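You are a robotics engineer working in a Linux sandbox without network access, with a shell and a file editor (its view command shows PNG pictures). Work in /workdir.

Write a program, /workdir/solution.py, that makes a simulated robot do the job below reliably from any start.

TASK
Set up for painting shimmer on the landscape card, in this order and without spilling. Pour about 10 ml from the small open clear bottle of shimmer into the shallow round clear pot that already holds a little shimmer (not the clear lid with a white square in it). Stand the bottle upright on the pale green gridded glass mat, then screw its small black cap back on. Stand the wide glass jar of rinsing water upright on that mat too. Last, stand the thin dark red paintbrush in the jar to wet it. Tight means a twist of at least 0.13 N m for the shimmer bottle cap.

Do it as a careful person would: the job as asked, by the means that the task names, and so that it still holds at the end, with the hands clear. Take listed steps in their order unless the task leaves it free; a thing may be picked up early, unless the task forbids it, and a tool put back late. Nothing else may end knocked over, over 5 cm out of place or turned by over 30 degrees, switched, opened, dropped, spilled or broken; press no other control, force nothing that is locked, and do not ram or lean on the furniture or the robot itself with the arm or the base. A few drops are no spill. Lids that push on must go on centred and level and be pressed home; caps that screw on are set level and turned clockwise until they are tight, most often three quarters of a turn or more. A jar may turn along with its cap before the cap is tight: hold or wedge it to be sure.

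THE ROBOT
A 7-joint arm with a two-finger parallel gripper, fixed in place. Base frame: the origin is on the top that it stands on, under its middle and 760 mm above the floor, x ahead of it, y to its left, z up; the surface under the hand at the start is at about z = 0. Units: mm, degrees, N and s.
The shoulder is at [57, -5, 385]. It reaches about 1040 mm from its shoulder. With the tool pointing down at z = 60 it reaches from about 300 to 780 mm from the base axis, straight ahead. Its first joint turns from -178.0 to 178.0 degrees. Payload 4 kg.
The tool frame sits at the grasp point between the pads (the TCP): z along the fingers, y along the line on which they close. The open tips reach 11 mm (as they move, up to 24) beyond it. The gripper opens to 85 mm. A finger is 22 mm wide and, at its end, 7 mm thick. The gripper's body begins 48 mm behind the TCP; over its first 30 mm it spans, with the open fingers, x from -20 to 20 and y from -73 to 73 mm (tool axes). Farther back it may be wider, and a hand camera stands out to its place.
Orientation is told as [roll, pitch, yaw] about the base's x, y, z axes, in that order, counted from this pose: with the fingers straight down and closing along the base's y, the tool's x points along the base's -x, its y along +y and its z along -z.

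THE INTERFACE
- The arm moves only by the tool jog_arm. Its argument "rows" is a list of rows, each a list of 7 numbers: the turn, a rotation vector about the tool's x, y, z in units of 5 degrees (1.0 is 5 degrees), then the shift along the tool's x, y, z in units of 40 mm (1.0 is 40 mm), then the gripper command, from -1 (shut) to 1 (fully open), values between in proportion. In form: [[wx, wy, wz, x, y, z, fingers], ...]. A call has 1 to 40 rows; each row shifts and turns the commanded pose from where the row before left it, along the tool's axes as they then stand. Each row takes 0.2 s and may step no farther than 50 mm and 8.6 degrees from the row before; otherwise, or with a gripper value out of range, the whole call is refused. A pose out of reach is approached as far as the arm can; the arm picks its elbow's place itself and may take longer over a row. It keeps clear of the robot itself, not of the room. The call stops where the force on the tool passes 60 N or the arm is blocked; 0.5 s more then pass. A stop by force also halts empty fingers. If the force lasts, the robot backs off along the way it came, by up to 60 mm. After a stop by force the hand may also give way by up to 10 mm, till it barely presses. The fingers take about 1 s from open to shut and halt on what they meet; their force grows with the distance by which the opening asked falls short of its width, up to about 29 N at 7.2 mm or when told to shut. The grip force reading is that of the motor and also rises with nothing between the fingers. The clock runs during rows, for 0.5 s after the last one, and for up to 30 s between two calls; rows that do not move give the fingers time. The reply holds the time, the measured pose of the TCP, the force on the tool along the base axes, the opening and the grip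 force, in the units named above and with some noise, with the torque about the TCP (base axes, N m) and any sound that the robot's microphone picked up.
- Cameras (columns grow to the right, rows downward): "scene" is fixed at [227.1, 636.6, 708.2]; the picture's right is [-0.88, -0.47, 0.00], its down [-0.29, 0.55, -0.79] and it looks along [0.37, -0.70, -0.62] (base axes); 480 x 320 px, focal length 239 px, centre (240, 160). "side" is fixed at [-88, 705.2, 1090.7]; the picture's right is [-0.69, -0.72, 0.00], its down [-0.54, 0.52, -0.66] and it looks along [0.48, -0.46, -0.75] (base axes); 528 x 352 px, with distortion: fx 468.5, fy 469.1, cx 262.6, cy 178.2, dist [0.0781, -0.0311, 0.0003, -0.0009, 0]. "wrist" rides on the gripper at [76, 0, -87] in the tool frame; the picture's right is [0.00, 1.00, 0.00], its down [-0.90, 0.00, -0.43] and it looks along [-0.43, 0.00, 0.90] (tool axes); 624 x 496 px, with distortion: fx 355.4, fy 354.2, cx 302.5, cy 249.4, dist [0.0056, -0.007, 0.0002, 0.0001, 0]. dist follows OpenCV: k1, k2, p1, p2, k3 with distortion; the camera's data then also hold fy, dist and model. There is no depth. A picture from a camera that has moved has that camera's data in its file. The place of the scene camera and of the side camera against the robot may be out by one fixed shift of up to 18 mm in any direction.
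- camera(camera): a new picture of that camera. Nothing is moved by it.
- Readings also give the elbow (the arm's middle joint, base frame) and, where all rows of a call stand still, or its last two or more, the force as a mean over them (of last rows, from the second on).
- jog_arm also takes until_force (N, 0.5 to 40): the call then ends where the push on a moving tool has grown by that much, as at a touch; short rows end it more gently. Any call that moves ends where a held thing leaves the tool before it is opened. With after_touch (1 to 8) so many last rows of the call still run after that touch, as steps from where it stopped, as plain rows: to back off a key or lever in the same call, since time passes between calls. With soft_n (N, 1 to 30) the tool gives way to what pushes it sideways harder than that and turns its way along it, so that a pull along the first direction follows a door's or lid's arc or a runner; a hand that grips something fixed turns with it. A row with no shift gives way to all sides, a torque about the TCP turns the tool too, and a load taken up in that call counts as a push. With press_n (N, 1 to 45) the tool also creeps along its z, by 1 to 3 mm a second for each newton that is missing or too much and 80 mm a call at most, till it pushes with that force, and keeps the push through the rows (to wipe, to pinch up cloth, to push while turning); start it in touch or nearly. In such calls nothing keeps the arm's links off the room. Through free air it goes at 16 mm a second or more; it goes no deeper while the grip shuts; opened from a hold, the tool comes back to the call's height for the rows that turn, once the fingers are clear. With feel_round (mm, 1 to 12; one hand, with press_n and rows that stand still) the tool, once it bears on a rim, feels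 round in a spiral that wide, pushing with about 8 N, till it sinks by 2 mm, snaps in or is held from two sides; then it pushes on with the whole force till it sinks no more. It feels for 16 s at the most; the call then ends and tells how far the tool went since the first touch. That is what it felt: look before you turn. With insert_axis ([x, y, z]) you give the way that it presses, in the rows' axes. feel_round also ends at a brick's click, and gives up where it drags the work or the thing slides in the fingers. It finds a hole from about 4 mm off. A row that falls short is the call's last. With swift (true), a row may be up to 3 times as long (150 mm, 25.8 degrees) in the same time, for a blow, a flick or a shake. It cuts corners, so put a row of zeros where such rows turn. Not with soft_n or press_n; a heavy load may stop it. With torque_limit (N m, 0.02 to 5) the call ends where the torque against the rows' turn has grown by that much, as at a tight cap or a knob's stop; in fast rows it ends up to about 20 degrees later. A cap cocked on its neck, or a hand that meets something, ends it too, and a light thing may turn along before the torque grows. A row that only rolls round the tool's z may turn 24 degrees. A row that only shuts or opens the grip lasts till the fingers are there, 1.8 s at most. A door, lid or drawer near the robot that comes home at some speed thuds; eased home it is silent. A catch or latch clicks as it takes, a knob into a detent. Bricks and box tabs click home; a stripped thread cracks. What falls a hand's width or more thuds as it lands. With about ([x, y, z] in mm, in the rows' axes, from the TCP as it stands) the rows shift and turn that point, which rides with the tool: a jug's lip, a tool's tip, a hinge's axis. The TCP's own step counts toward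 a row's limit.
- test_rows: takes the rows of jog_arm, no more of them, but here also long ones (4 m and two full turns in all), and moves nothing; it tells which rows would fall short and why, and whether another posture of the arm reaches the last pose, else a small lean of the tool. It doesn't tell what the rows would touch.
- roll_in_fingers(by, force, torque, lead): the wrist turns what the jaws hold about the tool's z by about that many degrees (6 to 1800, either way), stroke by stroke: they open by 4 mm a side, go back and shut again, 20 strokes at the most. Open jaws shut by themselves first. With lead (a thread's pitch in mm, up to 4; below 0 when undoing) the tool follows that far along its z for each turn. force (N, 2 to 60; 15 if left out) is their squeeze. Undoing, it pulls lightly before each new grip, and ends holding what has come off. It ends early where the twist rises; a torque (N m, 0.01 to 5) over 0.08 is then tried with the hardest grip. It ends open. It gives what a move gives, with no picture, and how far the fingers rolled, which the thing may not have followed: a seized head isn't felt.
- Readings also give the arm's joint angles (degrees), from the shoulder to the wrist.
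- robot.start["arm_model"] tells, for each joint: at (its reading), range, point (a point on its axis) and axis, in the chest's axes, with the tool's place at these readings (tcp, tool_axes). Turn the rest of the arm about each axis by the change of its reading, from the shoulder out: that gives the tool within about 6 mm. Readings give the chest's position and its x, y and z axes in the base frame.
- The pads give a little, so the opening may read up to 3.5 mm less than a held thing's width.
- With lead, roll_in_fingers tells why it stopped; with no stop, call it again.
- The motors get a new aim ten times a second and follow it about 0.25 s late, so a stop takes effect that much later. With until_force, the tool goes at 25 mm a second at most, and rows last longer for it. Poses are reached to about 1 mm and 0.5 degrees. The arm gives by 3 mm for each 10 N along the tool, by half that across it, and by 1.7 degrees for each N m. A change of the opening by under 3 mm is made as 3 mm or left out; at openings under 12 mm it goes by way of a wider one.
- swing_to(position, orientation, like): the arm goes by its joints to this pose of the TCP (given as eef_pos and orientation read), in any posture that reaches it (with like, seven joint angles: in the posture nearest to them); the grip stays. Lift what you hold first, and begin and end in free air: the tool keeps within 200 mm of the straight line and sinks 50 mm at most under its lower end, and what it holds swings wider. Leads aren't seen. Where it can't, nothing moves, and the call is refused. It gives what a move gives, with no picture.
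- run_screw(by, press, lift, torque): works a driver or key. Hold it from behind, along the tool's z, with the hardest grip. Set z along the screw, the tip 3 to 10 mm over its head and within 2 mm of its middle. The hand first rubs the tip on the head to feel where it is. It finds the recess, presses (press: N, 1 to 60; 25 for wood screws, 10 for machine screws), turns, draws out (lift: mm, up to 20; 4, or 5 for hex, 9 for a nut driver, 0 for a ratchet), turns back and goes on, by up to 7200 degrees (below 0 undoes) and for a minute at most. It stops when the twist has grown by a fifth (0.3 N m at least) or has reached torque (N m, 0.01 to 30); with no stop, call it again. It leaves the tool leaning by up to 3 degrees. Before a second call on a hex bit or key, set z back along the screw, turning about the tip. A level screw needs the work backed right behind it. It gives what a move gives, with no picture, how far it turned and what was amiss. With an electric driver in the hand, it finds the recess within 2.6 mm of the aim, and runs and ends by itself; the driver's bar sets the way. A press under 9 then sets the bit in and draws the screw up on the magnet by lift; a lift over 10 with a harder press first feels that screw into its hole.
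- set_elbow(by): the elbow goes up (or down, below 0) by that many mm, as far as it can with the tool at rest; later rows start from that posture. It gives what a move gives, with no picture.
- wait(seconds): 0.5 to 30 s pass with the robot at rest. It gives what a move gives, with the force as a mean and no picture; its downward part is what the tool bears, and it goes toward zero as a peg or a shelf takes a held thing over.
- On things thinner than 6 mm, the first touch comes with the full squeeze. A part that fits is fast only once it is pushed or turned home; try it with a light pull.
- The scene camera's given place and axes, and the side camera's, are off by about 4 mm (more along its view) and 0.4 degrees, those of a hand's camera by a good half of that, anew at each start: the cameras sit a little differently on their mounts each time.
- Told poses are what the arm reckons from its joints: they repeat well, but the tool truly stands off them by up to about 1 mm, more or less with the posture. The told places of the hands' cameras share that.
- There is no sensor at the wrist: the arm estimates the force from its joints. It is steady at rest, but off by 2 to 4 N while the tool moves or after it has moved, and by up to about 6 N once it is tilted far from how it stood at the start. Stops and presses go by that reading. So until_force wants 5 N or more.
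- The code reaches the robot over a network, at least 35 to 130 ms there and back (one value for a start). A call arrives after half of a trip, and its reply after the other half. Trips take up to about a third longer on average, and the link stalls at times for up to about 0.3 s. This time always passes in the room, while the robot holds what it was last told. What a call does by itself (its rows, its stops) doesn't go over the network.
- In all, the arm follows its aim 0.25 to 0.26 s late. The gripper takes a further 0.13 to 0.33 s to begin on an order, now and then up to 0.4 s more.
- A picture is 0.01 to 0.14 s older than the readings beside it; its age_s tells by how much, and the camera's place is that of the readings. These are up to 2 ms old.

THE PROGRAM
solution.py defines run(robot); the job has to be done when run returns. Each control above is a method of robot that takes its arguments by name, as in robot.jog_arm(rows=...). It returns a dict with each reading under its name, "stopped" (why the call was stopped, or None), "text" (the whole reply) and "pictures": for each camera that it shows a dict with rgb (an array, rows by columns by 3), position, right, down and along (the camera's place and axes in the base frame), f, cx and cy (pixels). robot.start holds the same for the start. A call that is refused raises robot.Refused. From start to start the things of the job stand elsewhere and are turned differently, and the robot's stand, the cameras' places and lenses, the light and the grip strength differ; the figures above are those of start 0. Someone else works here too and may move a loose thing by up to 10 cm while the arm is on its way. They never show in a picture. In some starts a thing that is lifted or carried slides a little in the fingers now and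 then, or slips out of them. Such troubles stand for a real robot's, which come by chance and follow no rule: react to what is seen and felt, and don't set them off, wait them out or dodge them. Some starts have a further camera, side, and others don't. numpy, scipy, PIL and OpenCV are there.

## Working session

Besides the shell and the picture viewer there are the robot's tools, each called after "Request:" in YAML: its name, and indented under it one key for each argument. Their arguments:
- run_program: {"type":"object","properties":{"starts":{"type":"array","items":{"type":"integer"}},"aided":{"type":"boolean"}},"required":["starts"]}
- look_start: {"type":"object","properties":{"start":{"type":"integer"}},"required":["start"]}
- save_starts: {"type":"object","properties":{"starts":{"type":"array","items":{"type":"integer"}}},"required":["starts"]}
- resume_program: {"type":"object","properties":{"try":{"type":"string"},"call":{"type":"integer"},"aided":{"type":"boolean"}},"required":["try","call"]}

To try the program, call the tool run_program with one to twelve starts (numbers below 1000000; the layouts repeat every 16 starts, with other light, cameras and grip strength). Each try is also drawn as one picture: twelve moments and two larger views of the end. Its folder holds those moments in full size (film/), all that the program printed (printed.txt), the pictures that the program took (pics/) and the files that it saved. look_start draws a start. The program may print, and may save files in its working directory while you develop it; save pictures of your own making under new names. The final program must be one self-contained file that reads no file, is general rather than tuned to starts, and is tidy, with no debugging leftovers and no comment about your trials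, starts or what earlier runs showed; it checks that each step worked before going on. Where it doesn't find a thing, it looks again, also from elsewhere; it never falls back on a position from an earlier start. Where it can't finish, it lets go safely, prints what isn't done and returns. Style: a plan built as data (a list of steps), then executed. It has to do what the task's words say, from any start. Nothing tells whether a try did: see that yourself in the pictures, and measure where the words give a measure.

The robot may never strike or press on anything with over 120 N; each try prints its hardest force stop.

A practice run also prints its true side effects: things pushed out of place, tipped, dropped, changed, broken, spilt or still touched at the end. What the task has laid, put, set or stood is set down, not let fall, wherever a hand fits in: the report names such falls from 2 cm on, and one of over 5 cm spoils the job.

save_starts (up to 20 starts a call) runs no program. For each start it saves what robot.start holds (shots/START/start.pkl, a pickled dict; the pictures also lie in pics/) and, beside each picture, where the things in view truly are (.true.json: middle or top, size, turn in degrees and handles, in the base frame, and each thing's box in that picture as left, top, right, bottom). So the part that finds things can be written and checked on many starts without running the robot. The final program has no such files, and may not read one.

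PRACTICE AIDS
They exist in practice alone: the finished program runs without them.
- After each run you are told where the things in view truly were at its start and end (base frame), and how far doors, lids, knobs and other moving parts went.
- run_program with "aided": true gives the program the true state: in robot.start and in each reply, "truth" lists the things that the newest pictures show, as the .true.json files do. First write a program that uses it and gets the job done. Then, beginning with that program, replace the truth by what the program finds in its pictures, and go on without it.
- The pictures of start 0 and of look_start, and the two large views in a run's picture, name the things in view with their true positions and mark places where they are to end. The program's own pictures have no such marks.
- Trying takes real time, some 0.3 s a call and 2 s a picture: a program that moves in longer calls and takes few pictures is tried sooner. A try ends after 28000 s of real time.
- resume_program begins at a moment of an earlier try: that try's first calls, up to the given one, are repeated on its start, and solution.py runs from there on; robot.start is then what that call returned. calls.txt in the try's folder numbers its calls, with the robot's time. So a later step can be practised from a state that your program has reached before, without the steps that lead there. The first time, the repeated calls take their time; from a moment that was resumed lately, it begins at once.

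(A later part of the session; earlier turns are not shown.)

Request:
run_program:
  starts: [0,1,2,3,6,7,9,10,11,12,14,15]
  aided: true

```text
start 0: the program ran to its end; ended at 831 s after 377 calls; force stops 0; side effects: none; picture: runs/030_start0/film.png
truly, at the start (base frame, mm): shimmer bottle middle [727.0, 102.0, 37.0], turned 4.0 degrees; clear shimmer pot middle [464.0, 205.0, 15.0], turned 30.0 degrees; glass craft mat middle [370.0, 111.0, 3.0], turned -45.0 degrees; rinsing jar middle [632.0, 446.0, 37.0], turned -133.0 degrees; fine red paintbrush middle [279.0, 144.0, 7.0], turned 4.0 degrees; cloud stencil pack middle [527.0, -72.0, 4.0], turned -36.0 degrees; clear pot lid middle [649.0, 37.0, 5.0], turned -179.0 degrees; small glaze swatch middle [650.0, 34.0, 3.0], turned -16.0 degrees; red rubber stamp strip middle [545.0, -82.0, 2.0], turned -54.0 degrees; landscape card middle [415.0, 78.0, 7.0], turned -91.0 degrees; white mixing cup middle [559.0, 255.0, 20.0], turned -45.0 degrees
truly, at the end (base frame, mm): shimmer bottle middle [392.0, 250.0, 42.0], turned -3.0 degrees; clear shimmer pot middle [464.0, 205.0, 15.0], turned 30.0 degrees; glass craft mat middle [370.0, 111.0, 3.0], turned -45.0 degrees; rinsing jar middle [632.0, 446.0, 37.0], turned -133.0 degrees; fine red paintbrush middle [279.0, 144.0, 7.0], turned 4.0 degrees; shimmer bottle cap middle [392.0, 250.0, 75.0], turned -121.0 degrees; white mixing cup middle [559.0, 255.0, 20.0], turned -45.0 degrees; landscape card middle [415.0, 78.0, 7.0], turned -91.0 degrees; ochre pastel lid middle [229.0, 338.0, 12.0], turned 41.0 degrees; peach pastel lid middle [289.0, 407.0, 12.0], turned 58.0 degrees; ochre pastel pan middle [229.0, 338.0,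 7.0], turned 41.0 degrees; peach pastel pan middle [289.0, 407.0, 7.0], turned 58.0 degrees; blue paintbrush middle [355.0, 455.0, 9.0], turned -45.0 degrees; white brush tray middle [371.0, 470.0, 7.0], turned -45.0 degrees; yellow paintbrush middle [382.0, 481.0, 8.0], turned -45.0 degrees; brush pot middle [498.0, 513.0, 48.0], turned -45.0 degrees
survey #32 72s; pour #78 115s; stand_bottle #78 0s; seat_cap #104 45s; Setback: the cap is not tight yet.; Setback: the cap is not tight yet.; Setback: the cap is not tight yet.; Setback: the cap is not tight yet.; Setback: the cap is not tight yet.; Setback: the cap is not tight yet.; Setback: the cap is not tight yet.; FAILED screw the cap tight #377 Trouble('it did not work in 7 attempts')

start 1: the program ran to its end; ended at 499 s after 247 calls; force stops 0; side effects: none; picture: runs/030_start1/film.png
truly, at the start (base frame, mm): shimmer bottle middle [549.0, 626.0, 37.0], turned -102.0 degrees; clear shimmer pot middle [468.0, 452.0, 15.0], turned 110.0 degrees; glass craft mat middle [333.0, 390.0, 3.0], turned 0.0 degrees; rinsing jar middle [285.0, 735.0, 37.0], turned 109.0 degrees; fine red paintbrush middle [211.0, 419.0, 7.0], turned 65.0 degrees; shimmer bottle cap middle [450.0, 130.0, 7.0], turned 0.0 degrees; landscape card middle [388.0, 398.0, 7.0], turned -46.0 degrees; red rubber stamp strip middle [594.0, 377.0, 2.0], turned -9.0 degrees; cloud stencil pack middle [574.0, 372.0, 4.0], turned 9.0 degrees
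truly, at the end (base frame, mm): shimmer bottle middle [351.0, 515.0, 42.0], turned -60.0 degrees; clear shimmer pot middle [468.0, 452.0, 15.0], turned 110.0 degrees; glass craft mat middle [333.0, 390.0, 3.0], turned 0.0 degrees; rinsing jar middle [311.0, 318.0, 42.0], turned 19.0 degrees; fine red paintbrush middle [321.0, 295.0, 78.0], turned 111.0 degrees; shimmer bottle cap middle [351.0, 515.0, 75.0], turned 114.0 degrees; ochre pastel lid middle [73.0, 451.0, 12.0], turned 86.0 degrees; landscape card middle [388.0, 398.0, 7.0], turned -46.0 degrees; ochre pastel pan middle [73.0, 451.0, 7.0], turned 86.0 degrees; empty cellophane sleeve middle [1.0, 342.0, 1.0], its own corners [[-24.0, 269.0, 0.0], [58.0, 289.0, 1.0], [26.0, 415.0, 2.0], [-56.0, 395.0, 2.0]], 100% lying open; peach pastel lid middle [67.0, 542.0, 12.0], turned 103.0 degrees; peach pastel pan middle [67.0, 542.0, 7.0], turned 103.0 degrees; white mixing cup middle [365.0, 625.0, 20.0], turned 0.0 degrees; blue paintbrush middle [80.0, 623.0, 9.0], turned 0.0 degrees; white brush tray middle [80.0, 645.0, 7.0], turned 0.0 degrees; cloud stencil pack middle [574.0, 372.0, 4.0], turned 9.0 degrees
survey #32 77s; pour #77 103s; stand_bottle #77 0s; seat_cap #105 38s; Setback: the cap is not tight yet.; screw_cap #184 116s; stand_jar #215 188s; wet_brush #247 40s

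start 2: the program ran to its end; ended at 446 s after 210 calls; force stops 0; side effects: none; picture: runs/030_start2/film.png
truly, at the start (base frame, mm): shimmer bottle middle [594.0, 583.0, 37.0], turned 79.0 degrees; clear shimmer pot middle [299.0, 437.0, 15.0], turned 49.0 degrees; glass craft mat middle [383.0, 290.0, 3.0], turned 0.0 degrees; rinsing jar middle [307.0, 658.0, 37.0], turned 72.0 degrees; fine red paintbrush middle [318.0, 165.0, 7.0], turned 170.0 degrees; shimmer bottle cap middle [500.0, 30.0, 7.0], turned 0.0 degrees; red rubber stamp strip middle [644.0, 277.0, 2.0], turned -9.0 degrees; cloud stencil pack middle [624.0, 272.0, 4.0], turned 9.0 degrees; landscape card middle [438.0, 298.0, 7.0], turned -46.0 degrees
truly, at the end (base frame, mm): shimmer bottle middle [382.0, 402.0, 42.0], turned -38.0 degrees; clear shimmer pot middle [299.0, 437.0, 15.0], turned 49.0 degrees; glass craft mat middle [383.0, 290.0, 3.0], turned 0.0 degrees; rinsing jar middle [267.0, 325.0, 42.0], turned 106.0 degrees; fine red paintbrush middle [289.0, 312.0, 78.0], turned 148.0 degrees; shimmer bottle cap middle [382.0, 402.0, 75.0], turned -167.0 degrees; ochre pastel lid middle [123.0, 351.0, 12.0], turned 86.0 degrees; landscape card middle [438.0, 298.0, 7.0], turned -46.0 degrees; ochre pastel pan middle [123.0, 351.0, 7.0], turned 86.0 degrees; empty cellophane sleeve middle [51.0, 242.0, 1.0], its own corners [[26.0, 169.0, 0.0], [108.0, 189.0, 1.0], [76.0, 315.0, 2.0], [-6.0, 295.0, 2.0]], 100% lying open; peach pastel lid middle [117.0, 442.0, 12.0], turned 103.0 degrees; peach pastel pan middle [117.0, 442.0, 7.0], turned 103.0 degrees; white mixing cup middle [415.0, 525.0, 20.0], turned 0.0 degrees; blue paintbrush middle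 [130.0, 523.0, 9.0], turned 0.0 degrees; white brush tray middle [130.0, 545.0, 7.0], turned 0.0 degrees; yellow paintbrush middle [130.0, 560.0, 8.0], turned 0.0 degrees
survey #34 81s; pour #78 103s; stand_bottle #78 0s; seat_cap #104 41s; screw_cap #144 61s; stand_jar #175 107s; wet_brush #210 52s

start 3: the program ran to its end; ended at 425 s after 209 calls; force stops 0; side effects: none; picture: runs/030_start3/film.png
truly, at the start (base frame, mm): shimmer bottle middle [489.0, 568.0, 37.0], turned 20.0 degrees; clear shimmer pot middle [508.0, 458.0, 15.0], turned 103.0 degrees; glass craft mat middle [383.0, 340.0, 3.0], turned 0.0 degrees; rinsing jar middle [306.0, 740.0, 37.0], turned 71.0 degrees; fine red paintbrush middle [292.0, 410.0, 7.0], turned -85.0 degrees; sealed leaf stamp pack middle [160.0, 758.0, 390.0], turned 0.0 degrees; ochre pastel lid middle [123.0, 401.0, 12.0], turned 86.0 degrees; peach pastel lid middle [117.0, 492.0, 12.0], turned 103.0 degrees; ochre pastel pan middle [123.0, 401.0, 7.0], turned 86.0 degrees; peach pastel pan middle [117.0, 492.0, 7.0], turned 103.0 degrees; blue paintbrush middle [130.0, 573.0, 9.0], turned 0.0 degrees; white brush tray middle [130.0, 595.0, 7.0], turned 0.0 degrees; yellow paintbrush middle [130.0, 610.0, 8.0], turned 0.0 degrees; empty cellophane sleeve middle [51.0, 292.0, 1.0], its own corners [[26.0, 219.0, 0.0], [108.0, 239.0, 1.0], [76.0, 365.0, 2.0], [-6.0, 345.0, 2.0]], 100% lying open
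truly, at the end (base frame, mm): shimmer bottle middle [421.0, 473.0, 42.0], turned 104.0 degrees; clear shimmer pot middle [508.0, 458.0, 15.0], turned 103.0 degrees; glass craft mat middle [383.0, 340.0, 3.0], turned 0.0 degrees; rinsing jar middle [358.0, 273.0, 42.0], turned 161.0 degrees; fine red paintbrush middle [334.0, 281.0, 78.0], turned -18.0 degrees; landscape card middle [438.0, 348.0, 7.0], turned -46.0 degrees; shimmer bottle cap middle [421.0, 473.0, 75.0], turned -108.0 degrees; cloud stencil pack middle [624.0, 322.0, 4.0], turned 9.0 degrees; red rubber stamp strip middle [644.0, 327.0, 2.0], turned -9.0 degrees; ochre pastel lid middle [123.0, 401.0, 12.0], turned 86.0 degrees; ochre pastel pan middle [123.0, 401.0, 7.0], turned 86.0 degrees; empty cellophane sleeve middle [51.0, 292.0, 1.0], its own corners [[26.0, 219.0, 0.0], [108.0, 239.0, 1.0], [76.0, 365.0, 2.0], [-6.0, 345.0, 2.0]], 100% lying open
survey #34 73s; pour #80 121s; stand_bottle #80 0s; seat_cap #100 24s; screw_cap #140 65s; stand_jar #173 43s; wet_brush #209 44s

start 6: the program ran to its end; ended at 552 s after 255 calls; force stops 0; side effects: none; picture: runs/030_start6/film.png
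truly, at the start (base frame, mm): shimmer bottle middle [501.0, 650.0, 37.0], turned -39.0 degrees; clear shimmer pot middle [125.0, 370.0, 15.0], turned 118.0 degrees; glass craft mat middle [233.0, 340.0, 3.0], turned 0.0 degrees; rinsing jar middle [151.0, 718.0, 37.0], turned 82.0 degrees; fine red paintbrush middle [277.0, 243.0, 7.0], turned -22.0 degrees; shimmer bottle cap middle [350.0, 80.0, 7.0], turned 0.0 degrees
truly, at the end (base frame, mm): shimmer bottle middle [186.0, 435.0, 42.0], turned -98.0 degrees; clear shimmer pot middle [125.0, 370.0, 15.0], turned 118.0 degrees; glass craft mat middle [233.0, 340.0, 3.0], turned 0.0 degrees; rinsing jar middle [343.0, 457.0, 42.0], turned -8.0 degrees; fine red paintbrush middle [368.0, 455.0, 78.0], turned 177.0 degrees; shimmer bottle cap middle [186.0, 435.0, 75.0], turned -127.0 degrees; white mixing cup middle [265.0, 575.0, 20.0], turned 0.0 degrees; with love foam sticker middle [270.0, 695.0, 1.0], turned 3.0 degrees; brush pot middle [40.0, 715.0, 48.0], turned 0.0 degrees; blue paintbrush middle [-20.0, 573.0, 9.0], turned 0.0 degrees; white brush tray middle [-20.0, 595.0, 7.0], turned 0.0 degrees; peach pastel lid middle [-33.0, 492.0, 12.0], turned 103.0 degrees; get well foam sticker middle [270.0, 725.0, 1.0], turned 3.0 degrees; yellow paintbrush middle [-20.0, 610.0, 8.0], turned 0.0 degrees; sticker backing sheet middle [270.0, 725.0, 0.0], turned 3.0 degrees; peach pastel pan middle [-33.0, 492.0, 7.0], turned 103.0 degrees
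survey #38 80s; Setback: the bottle has slid in the fingers.; pour #119 218s; stand_bottle #119 0s; seat_cap #147 40s; screw_cap #189 63s; stand_jar #222 59s; wet_brush #255 47s

start 7: the program ran to its end; ended at 394 s after 199 calls; force stops 0; side effects: none; picture: runs/030_start7/film.png
truly, at the start (base frame, mm): shimmer bottle middle [298.0, 684.0, 37.0], turned 168.0 degrees; clear shimmer pot middle [520.0, 266.0, 15.0], turned -47.0 degrees; glass craft mat middle [383.0, 390.0, 3.0], turned 0.0 degrees; rinsing jar middle [293.0, 769.0, 37.0], turned -80.0 degrees; fine red paintbrush middle [310.0, 337.0, 7.0], turned -83.0 degrees; ochre pastel lid middle [123.0, 451.0, 12.0], turned 86.0 degrees; ochre pastel pan middle [123.0, 451.0, 7.0], turned 86.0 degrees; landscape card middle [438.0, 398.0, 7.0], turned -46.0 degrees; peach pastel lid middle [117.0, 542.0, 12.0], turned 103.0 degrees; empty cellophane sleeve middle [51.0, 342.0, 1.0], its own corners [[26.0, 269.0, 0.0], [108.0, 289.0, 1.0], [76.0, 415.0, 2.0], [-6.0, 395.0, 2.0]], 100% lying open; peach pastel pan middle [117.0, 542.0, 7.0], turned 103.0 degrees
truly, at the end (base frame, mm): shimmer bottle middle [428.0, 263.0, 42.0], turned -74.0 degrees; clear shimmer pot middle [520.0, 266.0, 15.0], turned -47.0 degrees; glass craft mat middle [383.0, 390.0, 3.0], turned 0.0 degrees; rinsing jar middle [293.0, 507.0, 42.0], turned -79.0 degrees; fine red paintbrush middle [279.0, 528.0, 78.0], turned -55.0 degrees; peach pastel lid middle [117.0, 542.0, 12.0], turned 103.0 degrees; ochre pastel lid middle [123.0, 451.0, 12.0], turned 86.0 degrees; peach pastel pan middle [117.0, 542.0, 7.0], turned 103.0 degrees; ochre pastel pan middle [123.0, 451.0, 7.0],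 turned 86.0 degrees; blue paintbrush middle [130.0, 623.0, 9.0], turned 0.0 degrees; white brush tray middle [130.0, 645.0, 7.0], turned 0.0 degrees; yellow paintbrush middle [130.0, 660.0, 8.0], turned 0.0 degrees; sealed leaf stamp pack middle [160.0, 808.0, 390.0], turned 0.0 degrees; empty cellophane sleeve middle [51.0, 342.0, 1.0], its own corners [[26.0, 269.0, 0.0], [108.0, 289.0, 1.0], [76.0, 415.0, 2.0], [-6.0, 395.0, 2.0]], 100% lying open; brush pot middle [190.0, 765.0, 48.0], turned 0.0 degrees; white mixing cup middle [415.0, 625.0, 20.0], turned 0.0 degrees
survey #32 78s; pour #76 104s; stand_bottle #76 0s; seat_cap #97 26s; screw_cap #137 61s; stand_jar #167 35s; wet_brush #199 32s

start 9: the program ran to its end; ended at 392 s after 209 calls; force stops 0; side effects: none; picture: runs/030_start9/film.png
truly, at the start (base frame, mm): shimmer bottle middle [342.0, 511.0, 37.0], turned 94.0 degrees; clear shimmer pot middle [520.0, 210.0, 15.0], turned -48.0 degrees; glass craft mat middle [383.0, 290.0, 3.0], turned 0.0 degrees; rinsing jar middle [337.0, 646.0, 37.0], turned 95.0 degrees; fine red paintbrush middle [295.0, 243.0, 7.0], turned 47.0 degrees; sealed leaf stamp pack middle [160.0, 708.0, 390.0], turned 0.0 degrees; peach pastel lid middle [117.0, 442.0, 12.0], turned 103.0 degrees; blue paintbrush middle [130.0, 523.0, 9.0], turned 0.0 degrees; peach pastel pan middle [117.0, 442.0, 7.0], turned 103.0 degrees; yellow paintbrush middle [130.0, 560.0, 8.0], turned 0.0 degrees; white brush tray middle [130.0, 545.0, 7.0], turned 0.0 degrees; brush pot middle [190.0, 665.0, 48.0], turned 0.0 degrees; ochre pastel lid middle [123.0, 351.0, 12.0], turned 86.0 degrees; ochre pastel pan middle [123.0, 351.0, 7.0], turned 86.0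 degrees; white mixing cup middle [415.0, 525.0, 20.0], turned 0.0 degrees; black ink pad lid middle [-50.0, 535.0, 14.0], turned 3.0 degrees
truly, at the end (base frame, mm): shimmer bottle middle [431.0, 179.0, 42.0], turned -128.0 degrees; clear shimmer pot middle [520.0, 210.0, 15.0], turned -48.0 degrees; glass craft mat middle [383.0, 290.0, 3.0], turned 0.0 degrees; rinsing jar middle [336.0, 409.0, 42.0], turned 95.0 degrees; fine red paintbrush middle [324.0, 431.0, 78.0], turned -62.0 degrees; peach pastel lid middle [117.0, 442.0, 12.0], turned 103.0 degrees; ochre pastel lid middle [123.0, 351.0, 12.0], turned 86.0 degrees; peach pastel pan middle [117.0, 442.0, 7.0], turned 103.0 degrees; ochre pastel pan middle [123.0, 351.0, 7.0], turned 86.0 degrees; blue paintbrush middle [130.0, 523.0, 9.0], turned 0.0 degrees; white brush tray middle [130.0, 545.0, 7.0], turned 0.0 degrees; yellow paintbrush middle [130.0, 560.0, 8.0], turned 0.0 degrees; white mixing cup middle [415.0, 525.0, 20.0], turned 0.0 degrees; sealed leaf stamp pack middle [160.0, 708.0, 390.0], turned 0.0 degrees; brush pot middle [190.0, 665.0, 48.0], turned 0.0 degrees; landscape card middle [438.0, 298.0, 7.0], turned -46.0 degrees
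survey #34 71s; pour #84 104s; stand_bottle #84 0s; seat_cap #103 22s; screw_cap #145 68s; stand_jar #173 30s; wet_brush #209 43s

start 10: the program ran to its end; ended at 436 s after 212 calls; force stops 0; side effects: none; picture: runs/030_start10/film.png
truly, at the start (base frame, mm): shimmer bottle middle [678.0, 511.0, 37.0], turned 167.0 degrees; clear shimmer pot middle [432.0, 184.0, 15.0], turned 109.0 degrees; glass craft mat middle [333.0, 290.0, 3.0], turned 0.0 degrees; rinsing jar middle [270.0, 643.0, 37.0], turned -34.0 degrees; fine red paintbrush middle [290.0, 159.0, 7.0], turned 18.0 degrees; shimmer bottle cap middle [450.0, 30.0, 7.0], turned 0.0 degrees; red rubber stamp strip middle [594.0, 277.0, 2.0], turned -9.0 degrees; cloud stencil pack middle [574.0, 272.0, 4.0], turned 9.0 degrees; navy card middle [770.0, 190.0, 0.0], turned 86.0 degrees
truly, at the end (base frame, mm): shimmer bottle middle [458.0, 365.0, 42.0], turned -26.0 degrees; clear shimmer pot middle [432.0, 184.0, 15.0], turned 109.0 degrees; glass craft mat middle [333.0, 290.0, 3.0], turned 0.0 degrees; rinsing jar middle [270.0, 408.0, 42.0], turned -74.0 degrees; fine red paintbrush middle [296.0, 410.0, 78.0], turned -179.0 degrees; shimmer bottle cap middle [458.0, 365.0, 75.0], turned -70.0 degrees; landscape card middle [388.0, 298.0, 7.0], turned -46.0 degrees; ochre pastel lid middle [73.0, 351.0, 12.0], turned 86.0 degrees; white mixing cup middle [365.0, 525.0, 20.0], turned 0.0 degrees; ochre pastel pan middle [73.0, 351.0, 7.0], turned 86.0 degrees; peach pastel lid middle [67.0, 442.0, 12.0], turned 103.0 degrees; peach pastel pan middle [67.0, 442.0, 7.0], turned 103.0 degrees; cloud stencil pack middle [574.0, 272.0, 4.0], turned 9.0 degrees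; blue paintbrush middle [80.0, 523.0, 9.0], turned 0.0 degrees; empty cellophane sleeve middle [1.0, 242.0, 1.0], its own corners [[-24.0, 169.0, 0.0], [58.0, 189.0, 1.0], [26.0, 315.0, 2.0], [-56.0, 295.0, 2.0]], 100% lying open; white brush tray middle [80.0, 545.0, 7.0], turned 0.0 degrees
truly, parts that move: heat tool switch slides from 0 (shut) to 12 (open) mm: 0 at the start, 0 to 0 on the way, 0 at the end
survey #34 70s; pour #81 149s; stand_bottle #81 0s; seat_cap #107 47s; screw_cap #147 58s; stand_jar #175 32s; wet_brush #212 59s

start 11: the program ran to its end; ended at 870 s after 409 calls; force stops 0; side effects: none; picture: runs/030_start11/film.png
truly, at the start (base frame, mm): shimmer bottle middle [475.0, 560.0, 37.0], turned 8.0 degrees; clear shimmer pot middle [143.0, 409.0, 15.0], turned 157.0 degrees; glass craft mat middle [283.0, 290.0, 3.0], turned 0.0 degrees; rinsing jar middle [214.0, 607.0, 37.0], turned -158.0 degrees; fine red paintbrush middle [226.0, 191.0, 7.0], turned 148.0 degrees; landscape card middle [338.0, 298.0, 7.0], turned -46.0 degrees; white mixing cup middle [315.0, 525.0, 20.0], turned 0.0 degrees; ochre pastel lid middle [23.0, 351.0, 12.0], turned 86.0 degrees; ochre pastel pan middle [23.0, 351.0, 7.0], turned 86.0 degrees; peach pastel lid middle [17.0, 442.0, 12.0], turned 103.0 degrees; sealed leaf stamp pack middle [60.0, 708.0, 390.0], turned 0.0 degrees; peach pastel pan middle [17.0, 442.0, 7.0], turned 103.0 degrees; blue paintbrush middle [30.0, 523.0, 9.0], turned 0.0 degrees; white brush tray middle [30.0, 545.0, 7.0], turned 0.0 degrees; yellow paintbrush middle [30.0, 560.0, 8.0], turned 0.0 degrees; brush pot middle [90.0, 665.0, 48.0], turned 0.0 degrees
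truly, at the end (base frame, mm): shimmer bottle middle [229.0, 393.0, 42.0], turned -15.0 degrees; clear shimmer pot middle [143.0, 409.0, 15.0], turned 157.0 degrees; glass craft mat middle [283.0, 290.0, 3.0], turned 0.0 degrees; rinsing jar middle [214.0, 607.0, 37.0], turned -158.0 degrees; fine red paintbrush middle [226.0, 191.0, 7.0], turned 148.0 degrees; shimmer bottle cap middle [229.0, 393.0, 75.0], turned 102.0 degrees; landscape card middle [338.0, 298.0, 7.0], turned -46.0 degrees; white mixing cup middle [315.0, 525.0, 20.0], turned 0.0 degrees; ochre pastel lid middle [23.0, 351.0, 12.0], turned 86.0 degrees; ochre pastel pan middle [23.0, 351.0, 7.0], turned 86.0 degrees; peach pastel lid middle [17.0, 442.0, 12.0], turned 103.0 degrees; peach pastel pan middle [17.0, 442.0, 7.0], turned 103.0 degrees; blue paintbrush middle [30.0, 523.0, 9.0], turned 0.0 degrees; white brush tray middle [30.0, 545.0, 7.0], turned 0.0 degrees; yellow paintbrush middle [30.0, 560.0, 8.0], turned 0.0 degrees; with love foam sticker middle [320.0, 645.0, 1.0], turned 3.0 degrees
survey #32 54s; Setback: the bottle has slid in the fingers.; pour #110 195s; stand_bottle #110 0s; seat_cap #136 37s; Setback: the cap is not tight yet.; Setback: the cap is not tight yet.; Setback: the cap is not tight yet.; Setback: the cap is not tight yet.; Setback: the cap is not tight yet.; Setback: the cap is not tight yet.; Setback: the cap is not tight yet.; FAILED screw the cap tight #409 Trouble('it did not work in 7 attempts')

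start 12: the program ran to its end; ended at 883 s after 436 calls; force stops 0; side effects: none; picture: runs/030_start12/film.png
truly, at the start (base frame, mm): shimmer bottle middle [429.0, 623.0, 37.0], turned 34.0 degrees; clear shimmer pot middle [466.0, 473.0, 15.0], turned 53.0 degrees; glass craft mat middle [333.0, 390.0, 3.0], turned 0.0 degrees; rinsing jar middle [261.0, 733.0, 37.0], turned 116.0 degrees; fine red paintbrush middle [384.0, 230.0, 7.0], turned 10.0 degrees; landscape card middle [388.0, 398.0, 7.0], turned -46.0 degrees; white mixing cup middle [365.0, 625.0, 20.0], turned 0.0 degrees; cloud stencil pack middle [574.0, 372.0, 4.0], turned 9.0 degrees; ochre pastel lid middle [73.0, 451.0, 12.0], turned 86.0 degrees; red rubber stamp strip middle [594.0, 377.0, 2.0], turned -9.0 degrees; ochre pastel pan middle [73.0, 451.0, 7.0], turned 86.0 degrees; clear pot lid middle [583.0, 535.0, 5.0], turned -134.0 degrees; small glaze swatch middle [586.0, 534.0, 3.0], turned 28.0 degrees; shimmer bottle cap middle [450.0, 130.0, 7.0], turned 0.0 degrees; peach pastel lid middle [67.0, 542.0, 12.0], turned 103.0 degrees
truly, at the end (base frame, mm): shimmer bottle middle [361.0, 520.0, 42.0], turned -133.0 degrees; clear shimmer pot middle [466.0, 473.0, 15.0], turned 53.0 degrees; glass craft mat middle [333.0, 390.0, 3.0], turned 0.0 degrees; rinsing jar middle [218.0, 507.0, 42.0], turned 116.0 degrees; fine red paintbrush middle [195.0, 515.0, 78.0], turned -16.0 degrees; ochre pastel lid middle [73.0, 451.0, 12.0], turned 86.0 degrees; ochre pastel pan middle [73.0, 451.0, 7.0], turned 86.0 degrees; peach pastel lid middle [67.0, 542.0, 12.0], turned 103.0 degrees; peach pastel pan middle [67.0, 542.0, 7.0], turned 103.0 degrees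; shimmer bottle cap middle [361.0, 520.0, 75.0], turned -6.0 degrees; blue paintbrush middle [80.0, 623.0, 9.0], turned 0.0 degrees; empty cellophane sleeve middle [1.0, 342.0, 1.0], its own corners [[-24.0, 269.0, 0.0], [58.0, 289.0, 1.0], [26.0, 415.0, 2.0], [-56.0, 395.0, 2.0]], 100% lying open; white brush tray middle [80.0, 645.0, 7.0], turned 0.0 degrees; yellow paintbrush middle [80.0, 660.0, 8.0], turned 0.0 degrees; landscape card middle [388.0, 398.0, 7.0], turned -46.0 degrees; blank card middle [-125.0, 490.0, 0.0], turned 88.0 degrees
survey #32 72s; Setback: the shimmer pot is no longer in its place.; pour #112 147s; stand_bottle #112 0s; seat_cap #138 38s; Setback: the cap is not tight yet.; Setback: the cap is not tight yet.; Setback: the cap is not tight yet.; Setback: the cap is not tight yet.; Setback: the cap is not tight yet.; screw_cap #375 426s; stand_jar #403 40s; wet_brush #436 42s

start 14: the program ran to its end; ended at 827 s after 375 calls; force stops 0; side effects: none; picture: runs/030_start14/film.png
truly, at the start (base frame, mm): shimmer bottle middle [734.0, 473.0, 37.0], turned 56.0 degrees; clear shimmer pot middle [524.0, 395.0, 15.0], turned 10.0 degrees; glass craft mat middle [383.0, 290.0, 3.0], turned 0.0 degrees; rinsing jar middle [296.0, 540.0, 37.0], turned 88.0 degrees; fine red paintbrush middle [294.0, 207.0, 7.0], turned -105.0 degrees; shimmer bottle cap middle [500.0, 30.0, 7.0], turned 0.0 degrees; red rubber stamp strip middle [644.0, 277.0, 2.0], turned -9.0 degrees; cloud stencil pack middle [624.0, 272.0, 4.0], turned 9.0 degrees; landscape card middle [438.0, 298.0, 7.0], turned -46.0 degrees; navy card middle [820.0, 190.0, 0.0], turned 86.0 degrees
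truly, at the end (base frame, mm): shimmer bottle middle [435.0, 419.0, 42.0], turned -67.0 degrees; clear shimmer pot middle [524.0, 395.0, 15.0], turned 10.0 degrees; glass craft mat middle [383.0, 290.0, 3.0], turned 0.0 degrees; rinsing jar middle [296.0, 540.0, 37.0], turned 88.0 degrees; fine red paintbrush middle [294.0, 207.0, 7.0], turned -105.0 degrees; shimmer bottle cap middle [435.0, 419.0, 75.0], turned -118.0 degrees; white mixing cup middle [415.0, 525.0, 20.0], turned 0.0 degrees; landscape card middle [438.0, 298.0, 7.0], turned -46.0 degrees; clear pot lid middle [633.0, 435.0, 5.0], turned -134.0 degrees; small glaze swatch middle [636.0, 434.0, 3.0], turned 28.0 degrees; with love foam sticker middle [420.0, 645.0, 1.0], turned 3.0 degrees; cloud stencil pack middle [624.0, 272.0, 4.0], turned 9.0 degrees; get well foam sticker middle [420.0, 675.0, 1.0], turned 3.0 degrees; sticker backing sheet middle [420.0, 675.0, 0.0], turned 3.0 degrees; small bead dish middle [530.0, 665.0, 12.0], turned 0.0 degrees; red rubber stamp strip middle [644.0, 277.0, 2.0], turned -9.0 degrees
survey #32 53s; pour #76 218s; stand_bottle #76 0s; seat_cap #102 35s; Setback: the cap is not tight yet.; Setback: the cap is not tight yet.; Setback: the cap is not tight yet.; Setback: the cap is not tight yet.; Setback: the cap is not tight yet.; Setback: the cap is not tight yet.; Setback: the cap is not tight yet.; FAILED screw the cap tight #375 Trouble('it did not work in 7 attempts')

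start 15: the program ran to its end; ended at 419 s after 206 calls; force stops 0; side effects: none; picture: runs/030_start15/film.png
truly, at the start (base frame, mm): shimmer bottle middle [557.0, 630.0, 37.0], turned 43.0 degrees; clear shimmer pot middle [550.0, 260.0, 15.0], turned -97.0 degrees; glass craft mat middle [433.0, 390.0, 3.0], turned 0.0 degrees; rinsing jar middle [355.0, 741.0, 37.0], turned -5.0 degrees; fine red paintbrush middle [366.0, 339.0, 7.0], turned 172.0 degrees; blank card middle [-25.0, 490.0, 0.0], turned 88.0 degrees; ochre pastel lid middle [173.0, 451.0, 12.0], turned 86.0 degrees; peach pastel lid middle [167.0, 542.0, 12.0], turned 103.0 degrees; ochre pastel pan middle [173.0, 451.0, 7.0], turned 86.0 degrees; black ink pad lid middle [0.0, 635.0, 14.0], turned 3.0 degrees; peach pastel pan middle [167.0, 542.0, 7.0], turned 103.0 degrees; empty cellophane sleeve middle [101.0, 342.0, 1.0], its own corners [[76.0, 269.0, 0.0], [158.0, 289.0, 1.0], [126.0, 415.0, 2.0], [44.0, 395.0, 2.0]], 100% lying open; punch lever middle [-210.0, 540.0, 71.0], turned to -0.0 degrees (shut 0.0, open 16.0); black ink pad middle [0.0, 635.0, 8.0], turned 3.0 degrees; blue paintbrush middle [180.0, 623.0, 9.0], turned 0.0 degrees; sealed leaf stamp pack middle [210.0, 808.0, 390.0], turned 0.0 degrees
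truly, at the end (base frame, mm): shimmer bottle middle [460.0, 257.0, 42.0], turned 121.0 degrees; clear shimmer pot middle [550.0, 260.0, 15.0], turned -97.0 degrees; glass craft mat middle [433.0, 390.0, 3.0], turned 0.0 degrees; rinsing jar middle [354.0, 506.0, 42.0], turned 35.0 degrees; fine red paintbrush middle [375.0, 520.0, 78.0], turned -149.0 degrees; shimmer bottle cap middle [460.0, 257.0, 75.0], turned -168.0 degrees; landscape card middle [488.0, 398.0, 7.0], turned -46.0 degrees; ochre pastel lid middle [173.0, 451.0, 12.0], turned 86.0 degrees; ochre pastel pan middle [173.0, 451.0, 7.0], turned 86.0 degrees; white mixing cup middle [465.0, 625.0, 20.0], turned 0.0 degrees; peach pastel lid middle [167.0, 542.0, 12.0], turned 103.0 degrees; peach pastel pan middle [167.0, 542.0, 7.0], turned 103.0 degrees; empty cellophane sleeve middle [101.0, 342.0, 1.0], its own corners [[76.0, 269.0, 0.0], [158.0, 289.0, 1.0], [126.0, 415.0, 2.0], [44.0, 395.0, 2.0]], 100% lying open; blue paintbrush middle [180.0, 623.0, 9.0], turned 0.0 degrees; white brush tray middle [180.0, 645.0, 7.0], turned 0.0 degrees; cloud stencil pack middle [674.0, 372.0, 4.0], turned 9.0 degrees
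truly, parts that move: punch lever turns from 0 (shut) to 16 (open) degrees: -0 at the start, -0 to -0 on the way, -0 at the end
survey #34 83s; pour #80 172s; stand_bottle #80 0s; seat_cap #103 26s; screw_cap #143 53s; stand_jar #174 41s; wet_brush #206 35s
```

```bash
cd /workdir && for s in 0 1 2 3 6 7 9 10 11 12 14 15; do echo "== $s: $(grep -E "NOTE (cap top|tight)|YAW" runs/030_start$s/log.txt | head -14 | sed 's/  NOTE //' | tr '\n' ';' | cut -c1-330)"; done; grep -B3 -A14 -m1 "NOTE cap top" runs/030_start0/log.txt | sed -E 's/ q \[[^]]*\]//; s/mean force.*//' | cut -c1-200
```

```text
== 0:   YAW 133.0 118.0;  YAW 128.0 53.0;cap top 101.3 0.0;  YAW 18.0 118.0;  YAW 11.0 118.0;tight False [0.37 0.53] 0.0;  YAW 3.0 118.0;tight False [0.08 0.77] 0.0;  YAW -4.0 118.0;tight False [0.14 0.64] 0.0;  YAW -5.0 117.0;  YAW 55.0 117.0;cap top 101.2 0.0;  YAW -101.0 118.0;
== 1:   YAW -174.0 186.0;  YAW -178.0 122.0;cap top 101.1 0.0;  YAW 70.0 186.0;  YAW 64.0 186.0;tight False [-0.15  0.49] 0.0;  YAW 57.0 186.0;tight False [-0.14  0.63] 0.0;  YAW 50.0 186.0;tight False [-0.33  0.83] 0.0;  YAW 49.0 186.0;  YAW 109.0 186.0;cap top 101.2 0.0;  YAW -47.0 187.0;
== 2:   YAW 129.0 129.0;  YAW 126.0 66.0;cap top 101.1 0.0;  YAW 1.0 129.0;  YAW -37.0 129.0;tight True [0.71 0.16] 0.0;
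== 3:   YAW -88.0 212.0;  YAW -91.0 149.0;cap top 101.2 0.0;  YAW 144.0 213.0;  YAW 105.0 212.0;tight True [0.71 0.09] 0.0;
== 6:   YAW 29.0 29.0;  YAW 29.0 289.0;cap top 101.1 0.0;  YAW -59.0 29.0;  YAW -97.0 29.0;tight True [ 0.9  -0.04] 0.0;
== 7:   YAW 87.0 87.0;  YAW 83.0 23.0;cap top 101.1 0.0;  YAW -41.0 88.0;  YAW -73.0 88.0;tight True [0.57 0.14] 0.0;
== 9:   YAW 39.0 39.0;  YAW 35.0 335.0;cap top 101.0 0.0;  YAW -89.0 40.0;  YAW -128.0 39.0;tight True [0.8  0.05] 0.0;
== 10:   YAW 104.0 44.0;  YAW 99.0 339.0;cap top 99.7 0.0;  YAW -14.0 44.0;  YAW -25.0 45.0;tight True [0.18 0.09] 0.0;
== 11:   YAW 122.0 242.0;  YAW 119.0 179.0;cap top 101.1 0.0;  YAW 7.0 243.0;  YAW -1.0 242.0;tight False [0.11 0.57] 0.0;  YAW -8.0 243.0;tight False [0.27 0.35] 0.0;  YAW -15.0 243.0;tight False [-0.08  0.62] 0.0;  YAW -16.0 242.0;  YAW 44.0 242.0;cap top 100.9 0.0;  YAW -112.0 243.0;
== 12:   YAW -133.0 233.0;  YAW -137.0 169.0;cap top 101.0 0.0;  YAW 111.0 233.0;  YAW 104.0 233.0;tight False [-0.05  0.57] 0.0;  YAW 97.0 233.0;tight False [0.13 0.85] 0.0;  YAW 90.0 233.0;tight False [0.28 0.78] 0.0;  YAW 90.0 234.0;  YAW 150.0 234.0;cap top 100.8 0.0;  YAW -7.0 234.0;
== 14:   YAW 52.0 52.0;  YAW 48.0 348.0;cap top 101.0 0.0;  YAW -63.0 52.0;  YAW -71.0 52.0;tight False [0.27 0.32] 0.0;  YAW -78.0 52.0;tight False [0.07 0.69] 0.0;  YAW -85.0 52.0;tight False [0.21 0.47] 0.0;  YAW -86.0 52.0;  YAW -26.0 51.0;cap top 100.9 0.0;  YAW 179.0 52.0;
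== 15:   YAW -71.0 289.0;  YAW -74.0 226.0;cap top 101.3 0.0;  YAW 161.0 289.0;  YAW 122.0 289.0;tight True [0.91 0.29] 0.0;
#124 jog_arm  21 t 260.8 [392.9, 259.4, 118.9] [0.1, -0.3, 152.8] F [-1.7, -2.0, 0.6] M [0.46, -0.27, -0.11] gap 44.8 0.1
#125 jog_arm  1 t 262.3 [392.9, 259.3, 118.9] [0.1, -0.2, 152.8] F [-1.5, -1.7, 0.4] M [0.41, -0.25, -0.09] gap 0.0 23.4 
#126 jog_arm {'until_force': 6} 6 t 264.2 [393.3, 258.8, 106.3] [0.2, -0.2, 152.8] F [-1.7, -0.1, 2.6] M [0.19, -0.14, -0.01] gap 0.0 18.6 stopped in row 6: the force on the tool changed by as much as
  NOTE cap top 101.3 0.0
#127 jog_arm {'press_n': 20} 6 t 266.0 [393.2, 259.1, 105.4] [0.2, 0.1, 152.7] F [-0.4, -1.1, 19.1] M [0.21, -0.2, 0.0] gap 0.0 18.8 
#128 jog_arm {'press_n': 40.0} 6 t 267.8 [393.3, 259.2, 105.0] [0.2, 0.1, 152.7] F [-1.4, -2.3, 41.0] M [0.37, -0.3, 0.05] gap 0.0 19.3 
#129 jog_arm {'press_n': 40.0} 16 t 271.6 [393.0, 258.6, 104.9] [0.0, 0.0, 113.2] F [-0.6, -0.5, 38.5] M [0.23, -0.12, 0.2] gap 0.0 19.3
#130 camera wrist screw_cap:tighten_cap
  YAW 18.0 118.0
#131 jog_arm {'press_n': 40.0} 16 t 275.5 [392.4, 258.5, 104.8] [0.1, 0.1, 73.0] F [-0.6, 0.3, 40.7] M [0.12, -0.16, 0.2] gap 0.0 18.3
#132 camera wrist screw_cap:tighten_cap
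  YAW 11.0 118.0
  NOTE tight False [0.37 0.53] 0.0
#133 jog_arm {'press_n': 40.0} 16 t 279.4 [392.3, 258.1, 104.8] [0.1, 0.1, 33.1] F [-0.6, 0.0, 40.6] M [0.31, -0.07, 0.32] gap 0.0 18.9
#134 camera wrist screw_cap:tighten_cap
  YAW 3.0 118.0
  NOTE tight False [0.08 0.77] 0.0
#135 jog_arm {'press_n': 40.0} 16 t 283.3 [392.4, 257.5, 105.1] [0.0, 0.2, -6.8] F [1.4, -1.1, 42.7] M [0.22, 0.31, 0.2] gap 0.0 18.9
```

```bash
cd /workdir && cat > t_mz2.py <<'E'
import re,glob,sys,numpy as np
for f in sorted(glob.glob(f'runs/{sys.argv[1]}_start*/log.txt')):
    base=[];tw=[];after=[];prev=None;seen=False; y=[]
    for l in open(f):
        m=re.match(r"#\d+ jog_arm \{'press_n': ([\d.]+)\} (\d+) .* M (\[[^\]]*\])",l)
        if m:
            F,n,M=float(m[1]),int(m[2]),eval(m[3])[2]
            if F>30 and n>6: tw.append(M); seen=True
            elif F>=20 and n==6 and not seen: base.append(M)
            elif F==1: seen=False
    if tw: print(f.split('/')[1],len(base),len(tw),'base %.3f sd %.3f twist %.3f sd %.3f diff %.3f'%(np.mean(base),np.std(base),np.mean(tw),np.std(tw),np.mean(tw)-np.mean(base)))
E
python t_mz2.py 030; cat t_mz.py | head -20; cat notes.sh | head -30
```

```text
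030_start0 14 28 base 0.052 sd 0.049 twist 0.172 sd 0.058 diff 0.120
030_start1 4 6 base 0.048 sd 0.028 twist 0.143 sd 0.055 diff 0.096
030_start10 2 2 base -0.015 sd 0.025 twist 0.135 sd 0.045 diff 0.150
030_start11 14 28 base -0.069 sd 0.073 twist 0.070 sd 0.087 diff 0.140
030_start12 12 23 base -0.089 sd 0.094 twist 0.057 sd 0.095 diff 0.146
030_start14 14 28 base -0.030 sd 0.080 twist 0.123 sd 0.059 diff 0.153
030_start15 2 2 base -0.030 sd 0.040 twist 0.055 sd 0.135 diff 0.085
030_start2 2 2 base 0.040 sd 0.020 twist 0.330 sd 0.080 diff 0.290
030_start3 2 2 base -0.185 sd 0.005 twist 0.010 sd 0.050 diff 0.195
030_start6 2 2 base 0.070 sd 0.020 twist 0.250 sd 0.040 diff 0.180
030_start7 2 2 base -0.010 sd 0.000 twist 0.205 sd 0.055 diff 0.215
030_start9 2 2 base -0.025 sd 0.005 twist 0.180 sd 0.020 diff 0.205
import glob,re,numpy as np,collections,sys
R=collections.defaultdict(list)
for f in sorted(glob.glob(f'runs/{sys.argv[1]}_start*/log.txt')):
    seq=[]
    for l in open(f):
        m=re.match(r"#\d+ jog_arm \{'press_n': (\d+)\} (\d+) t .* F \[(.*?)\] M \[(.*?)\] gap ([\d.]+)",l)
        if m: seq.append((int(m[1]),int(m[2]),float(m[4].split(',')[2]),float(m[5])))
    k=collections.Counter()
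    for p,n,mz,gap in seq:
        key=(p,n,gap>40); k[key]+=1; R[key+(k[key],)].append(mz)
for key,v in sorted(R.items()):
    if len(v)>2: print(key,len(v),round(np.mean(v),3),'+-',round(np.std(v)/np.sqrt(len(v)),3))
for d in "$@"; do echo "== $d"; grep -E "NOTE|HELD|MOVED|leant|hear|sound" $d/log.txt | cut -c1-150| tr '\n' ';' | sed 's/  / /g; s/shimmer //g; s/HELD//g; s/NOTE//g; s/  / /g'; echo; tail -1 $d/log.txt; done
```

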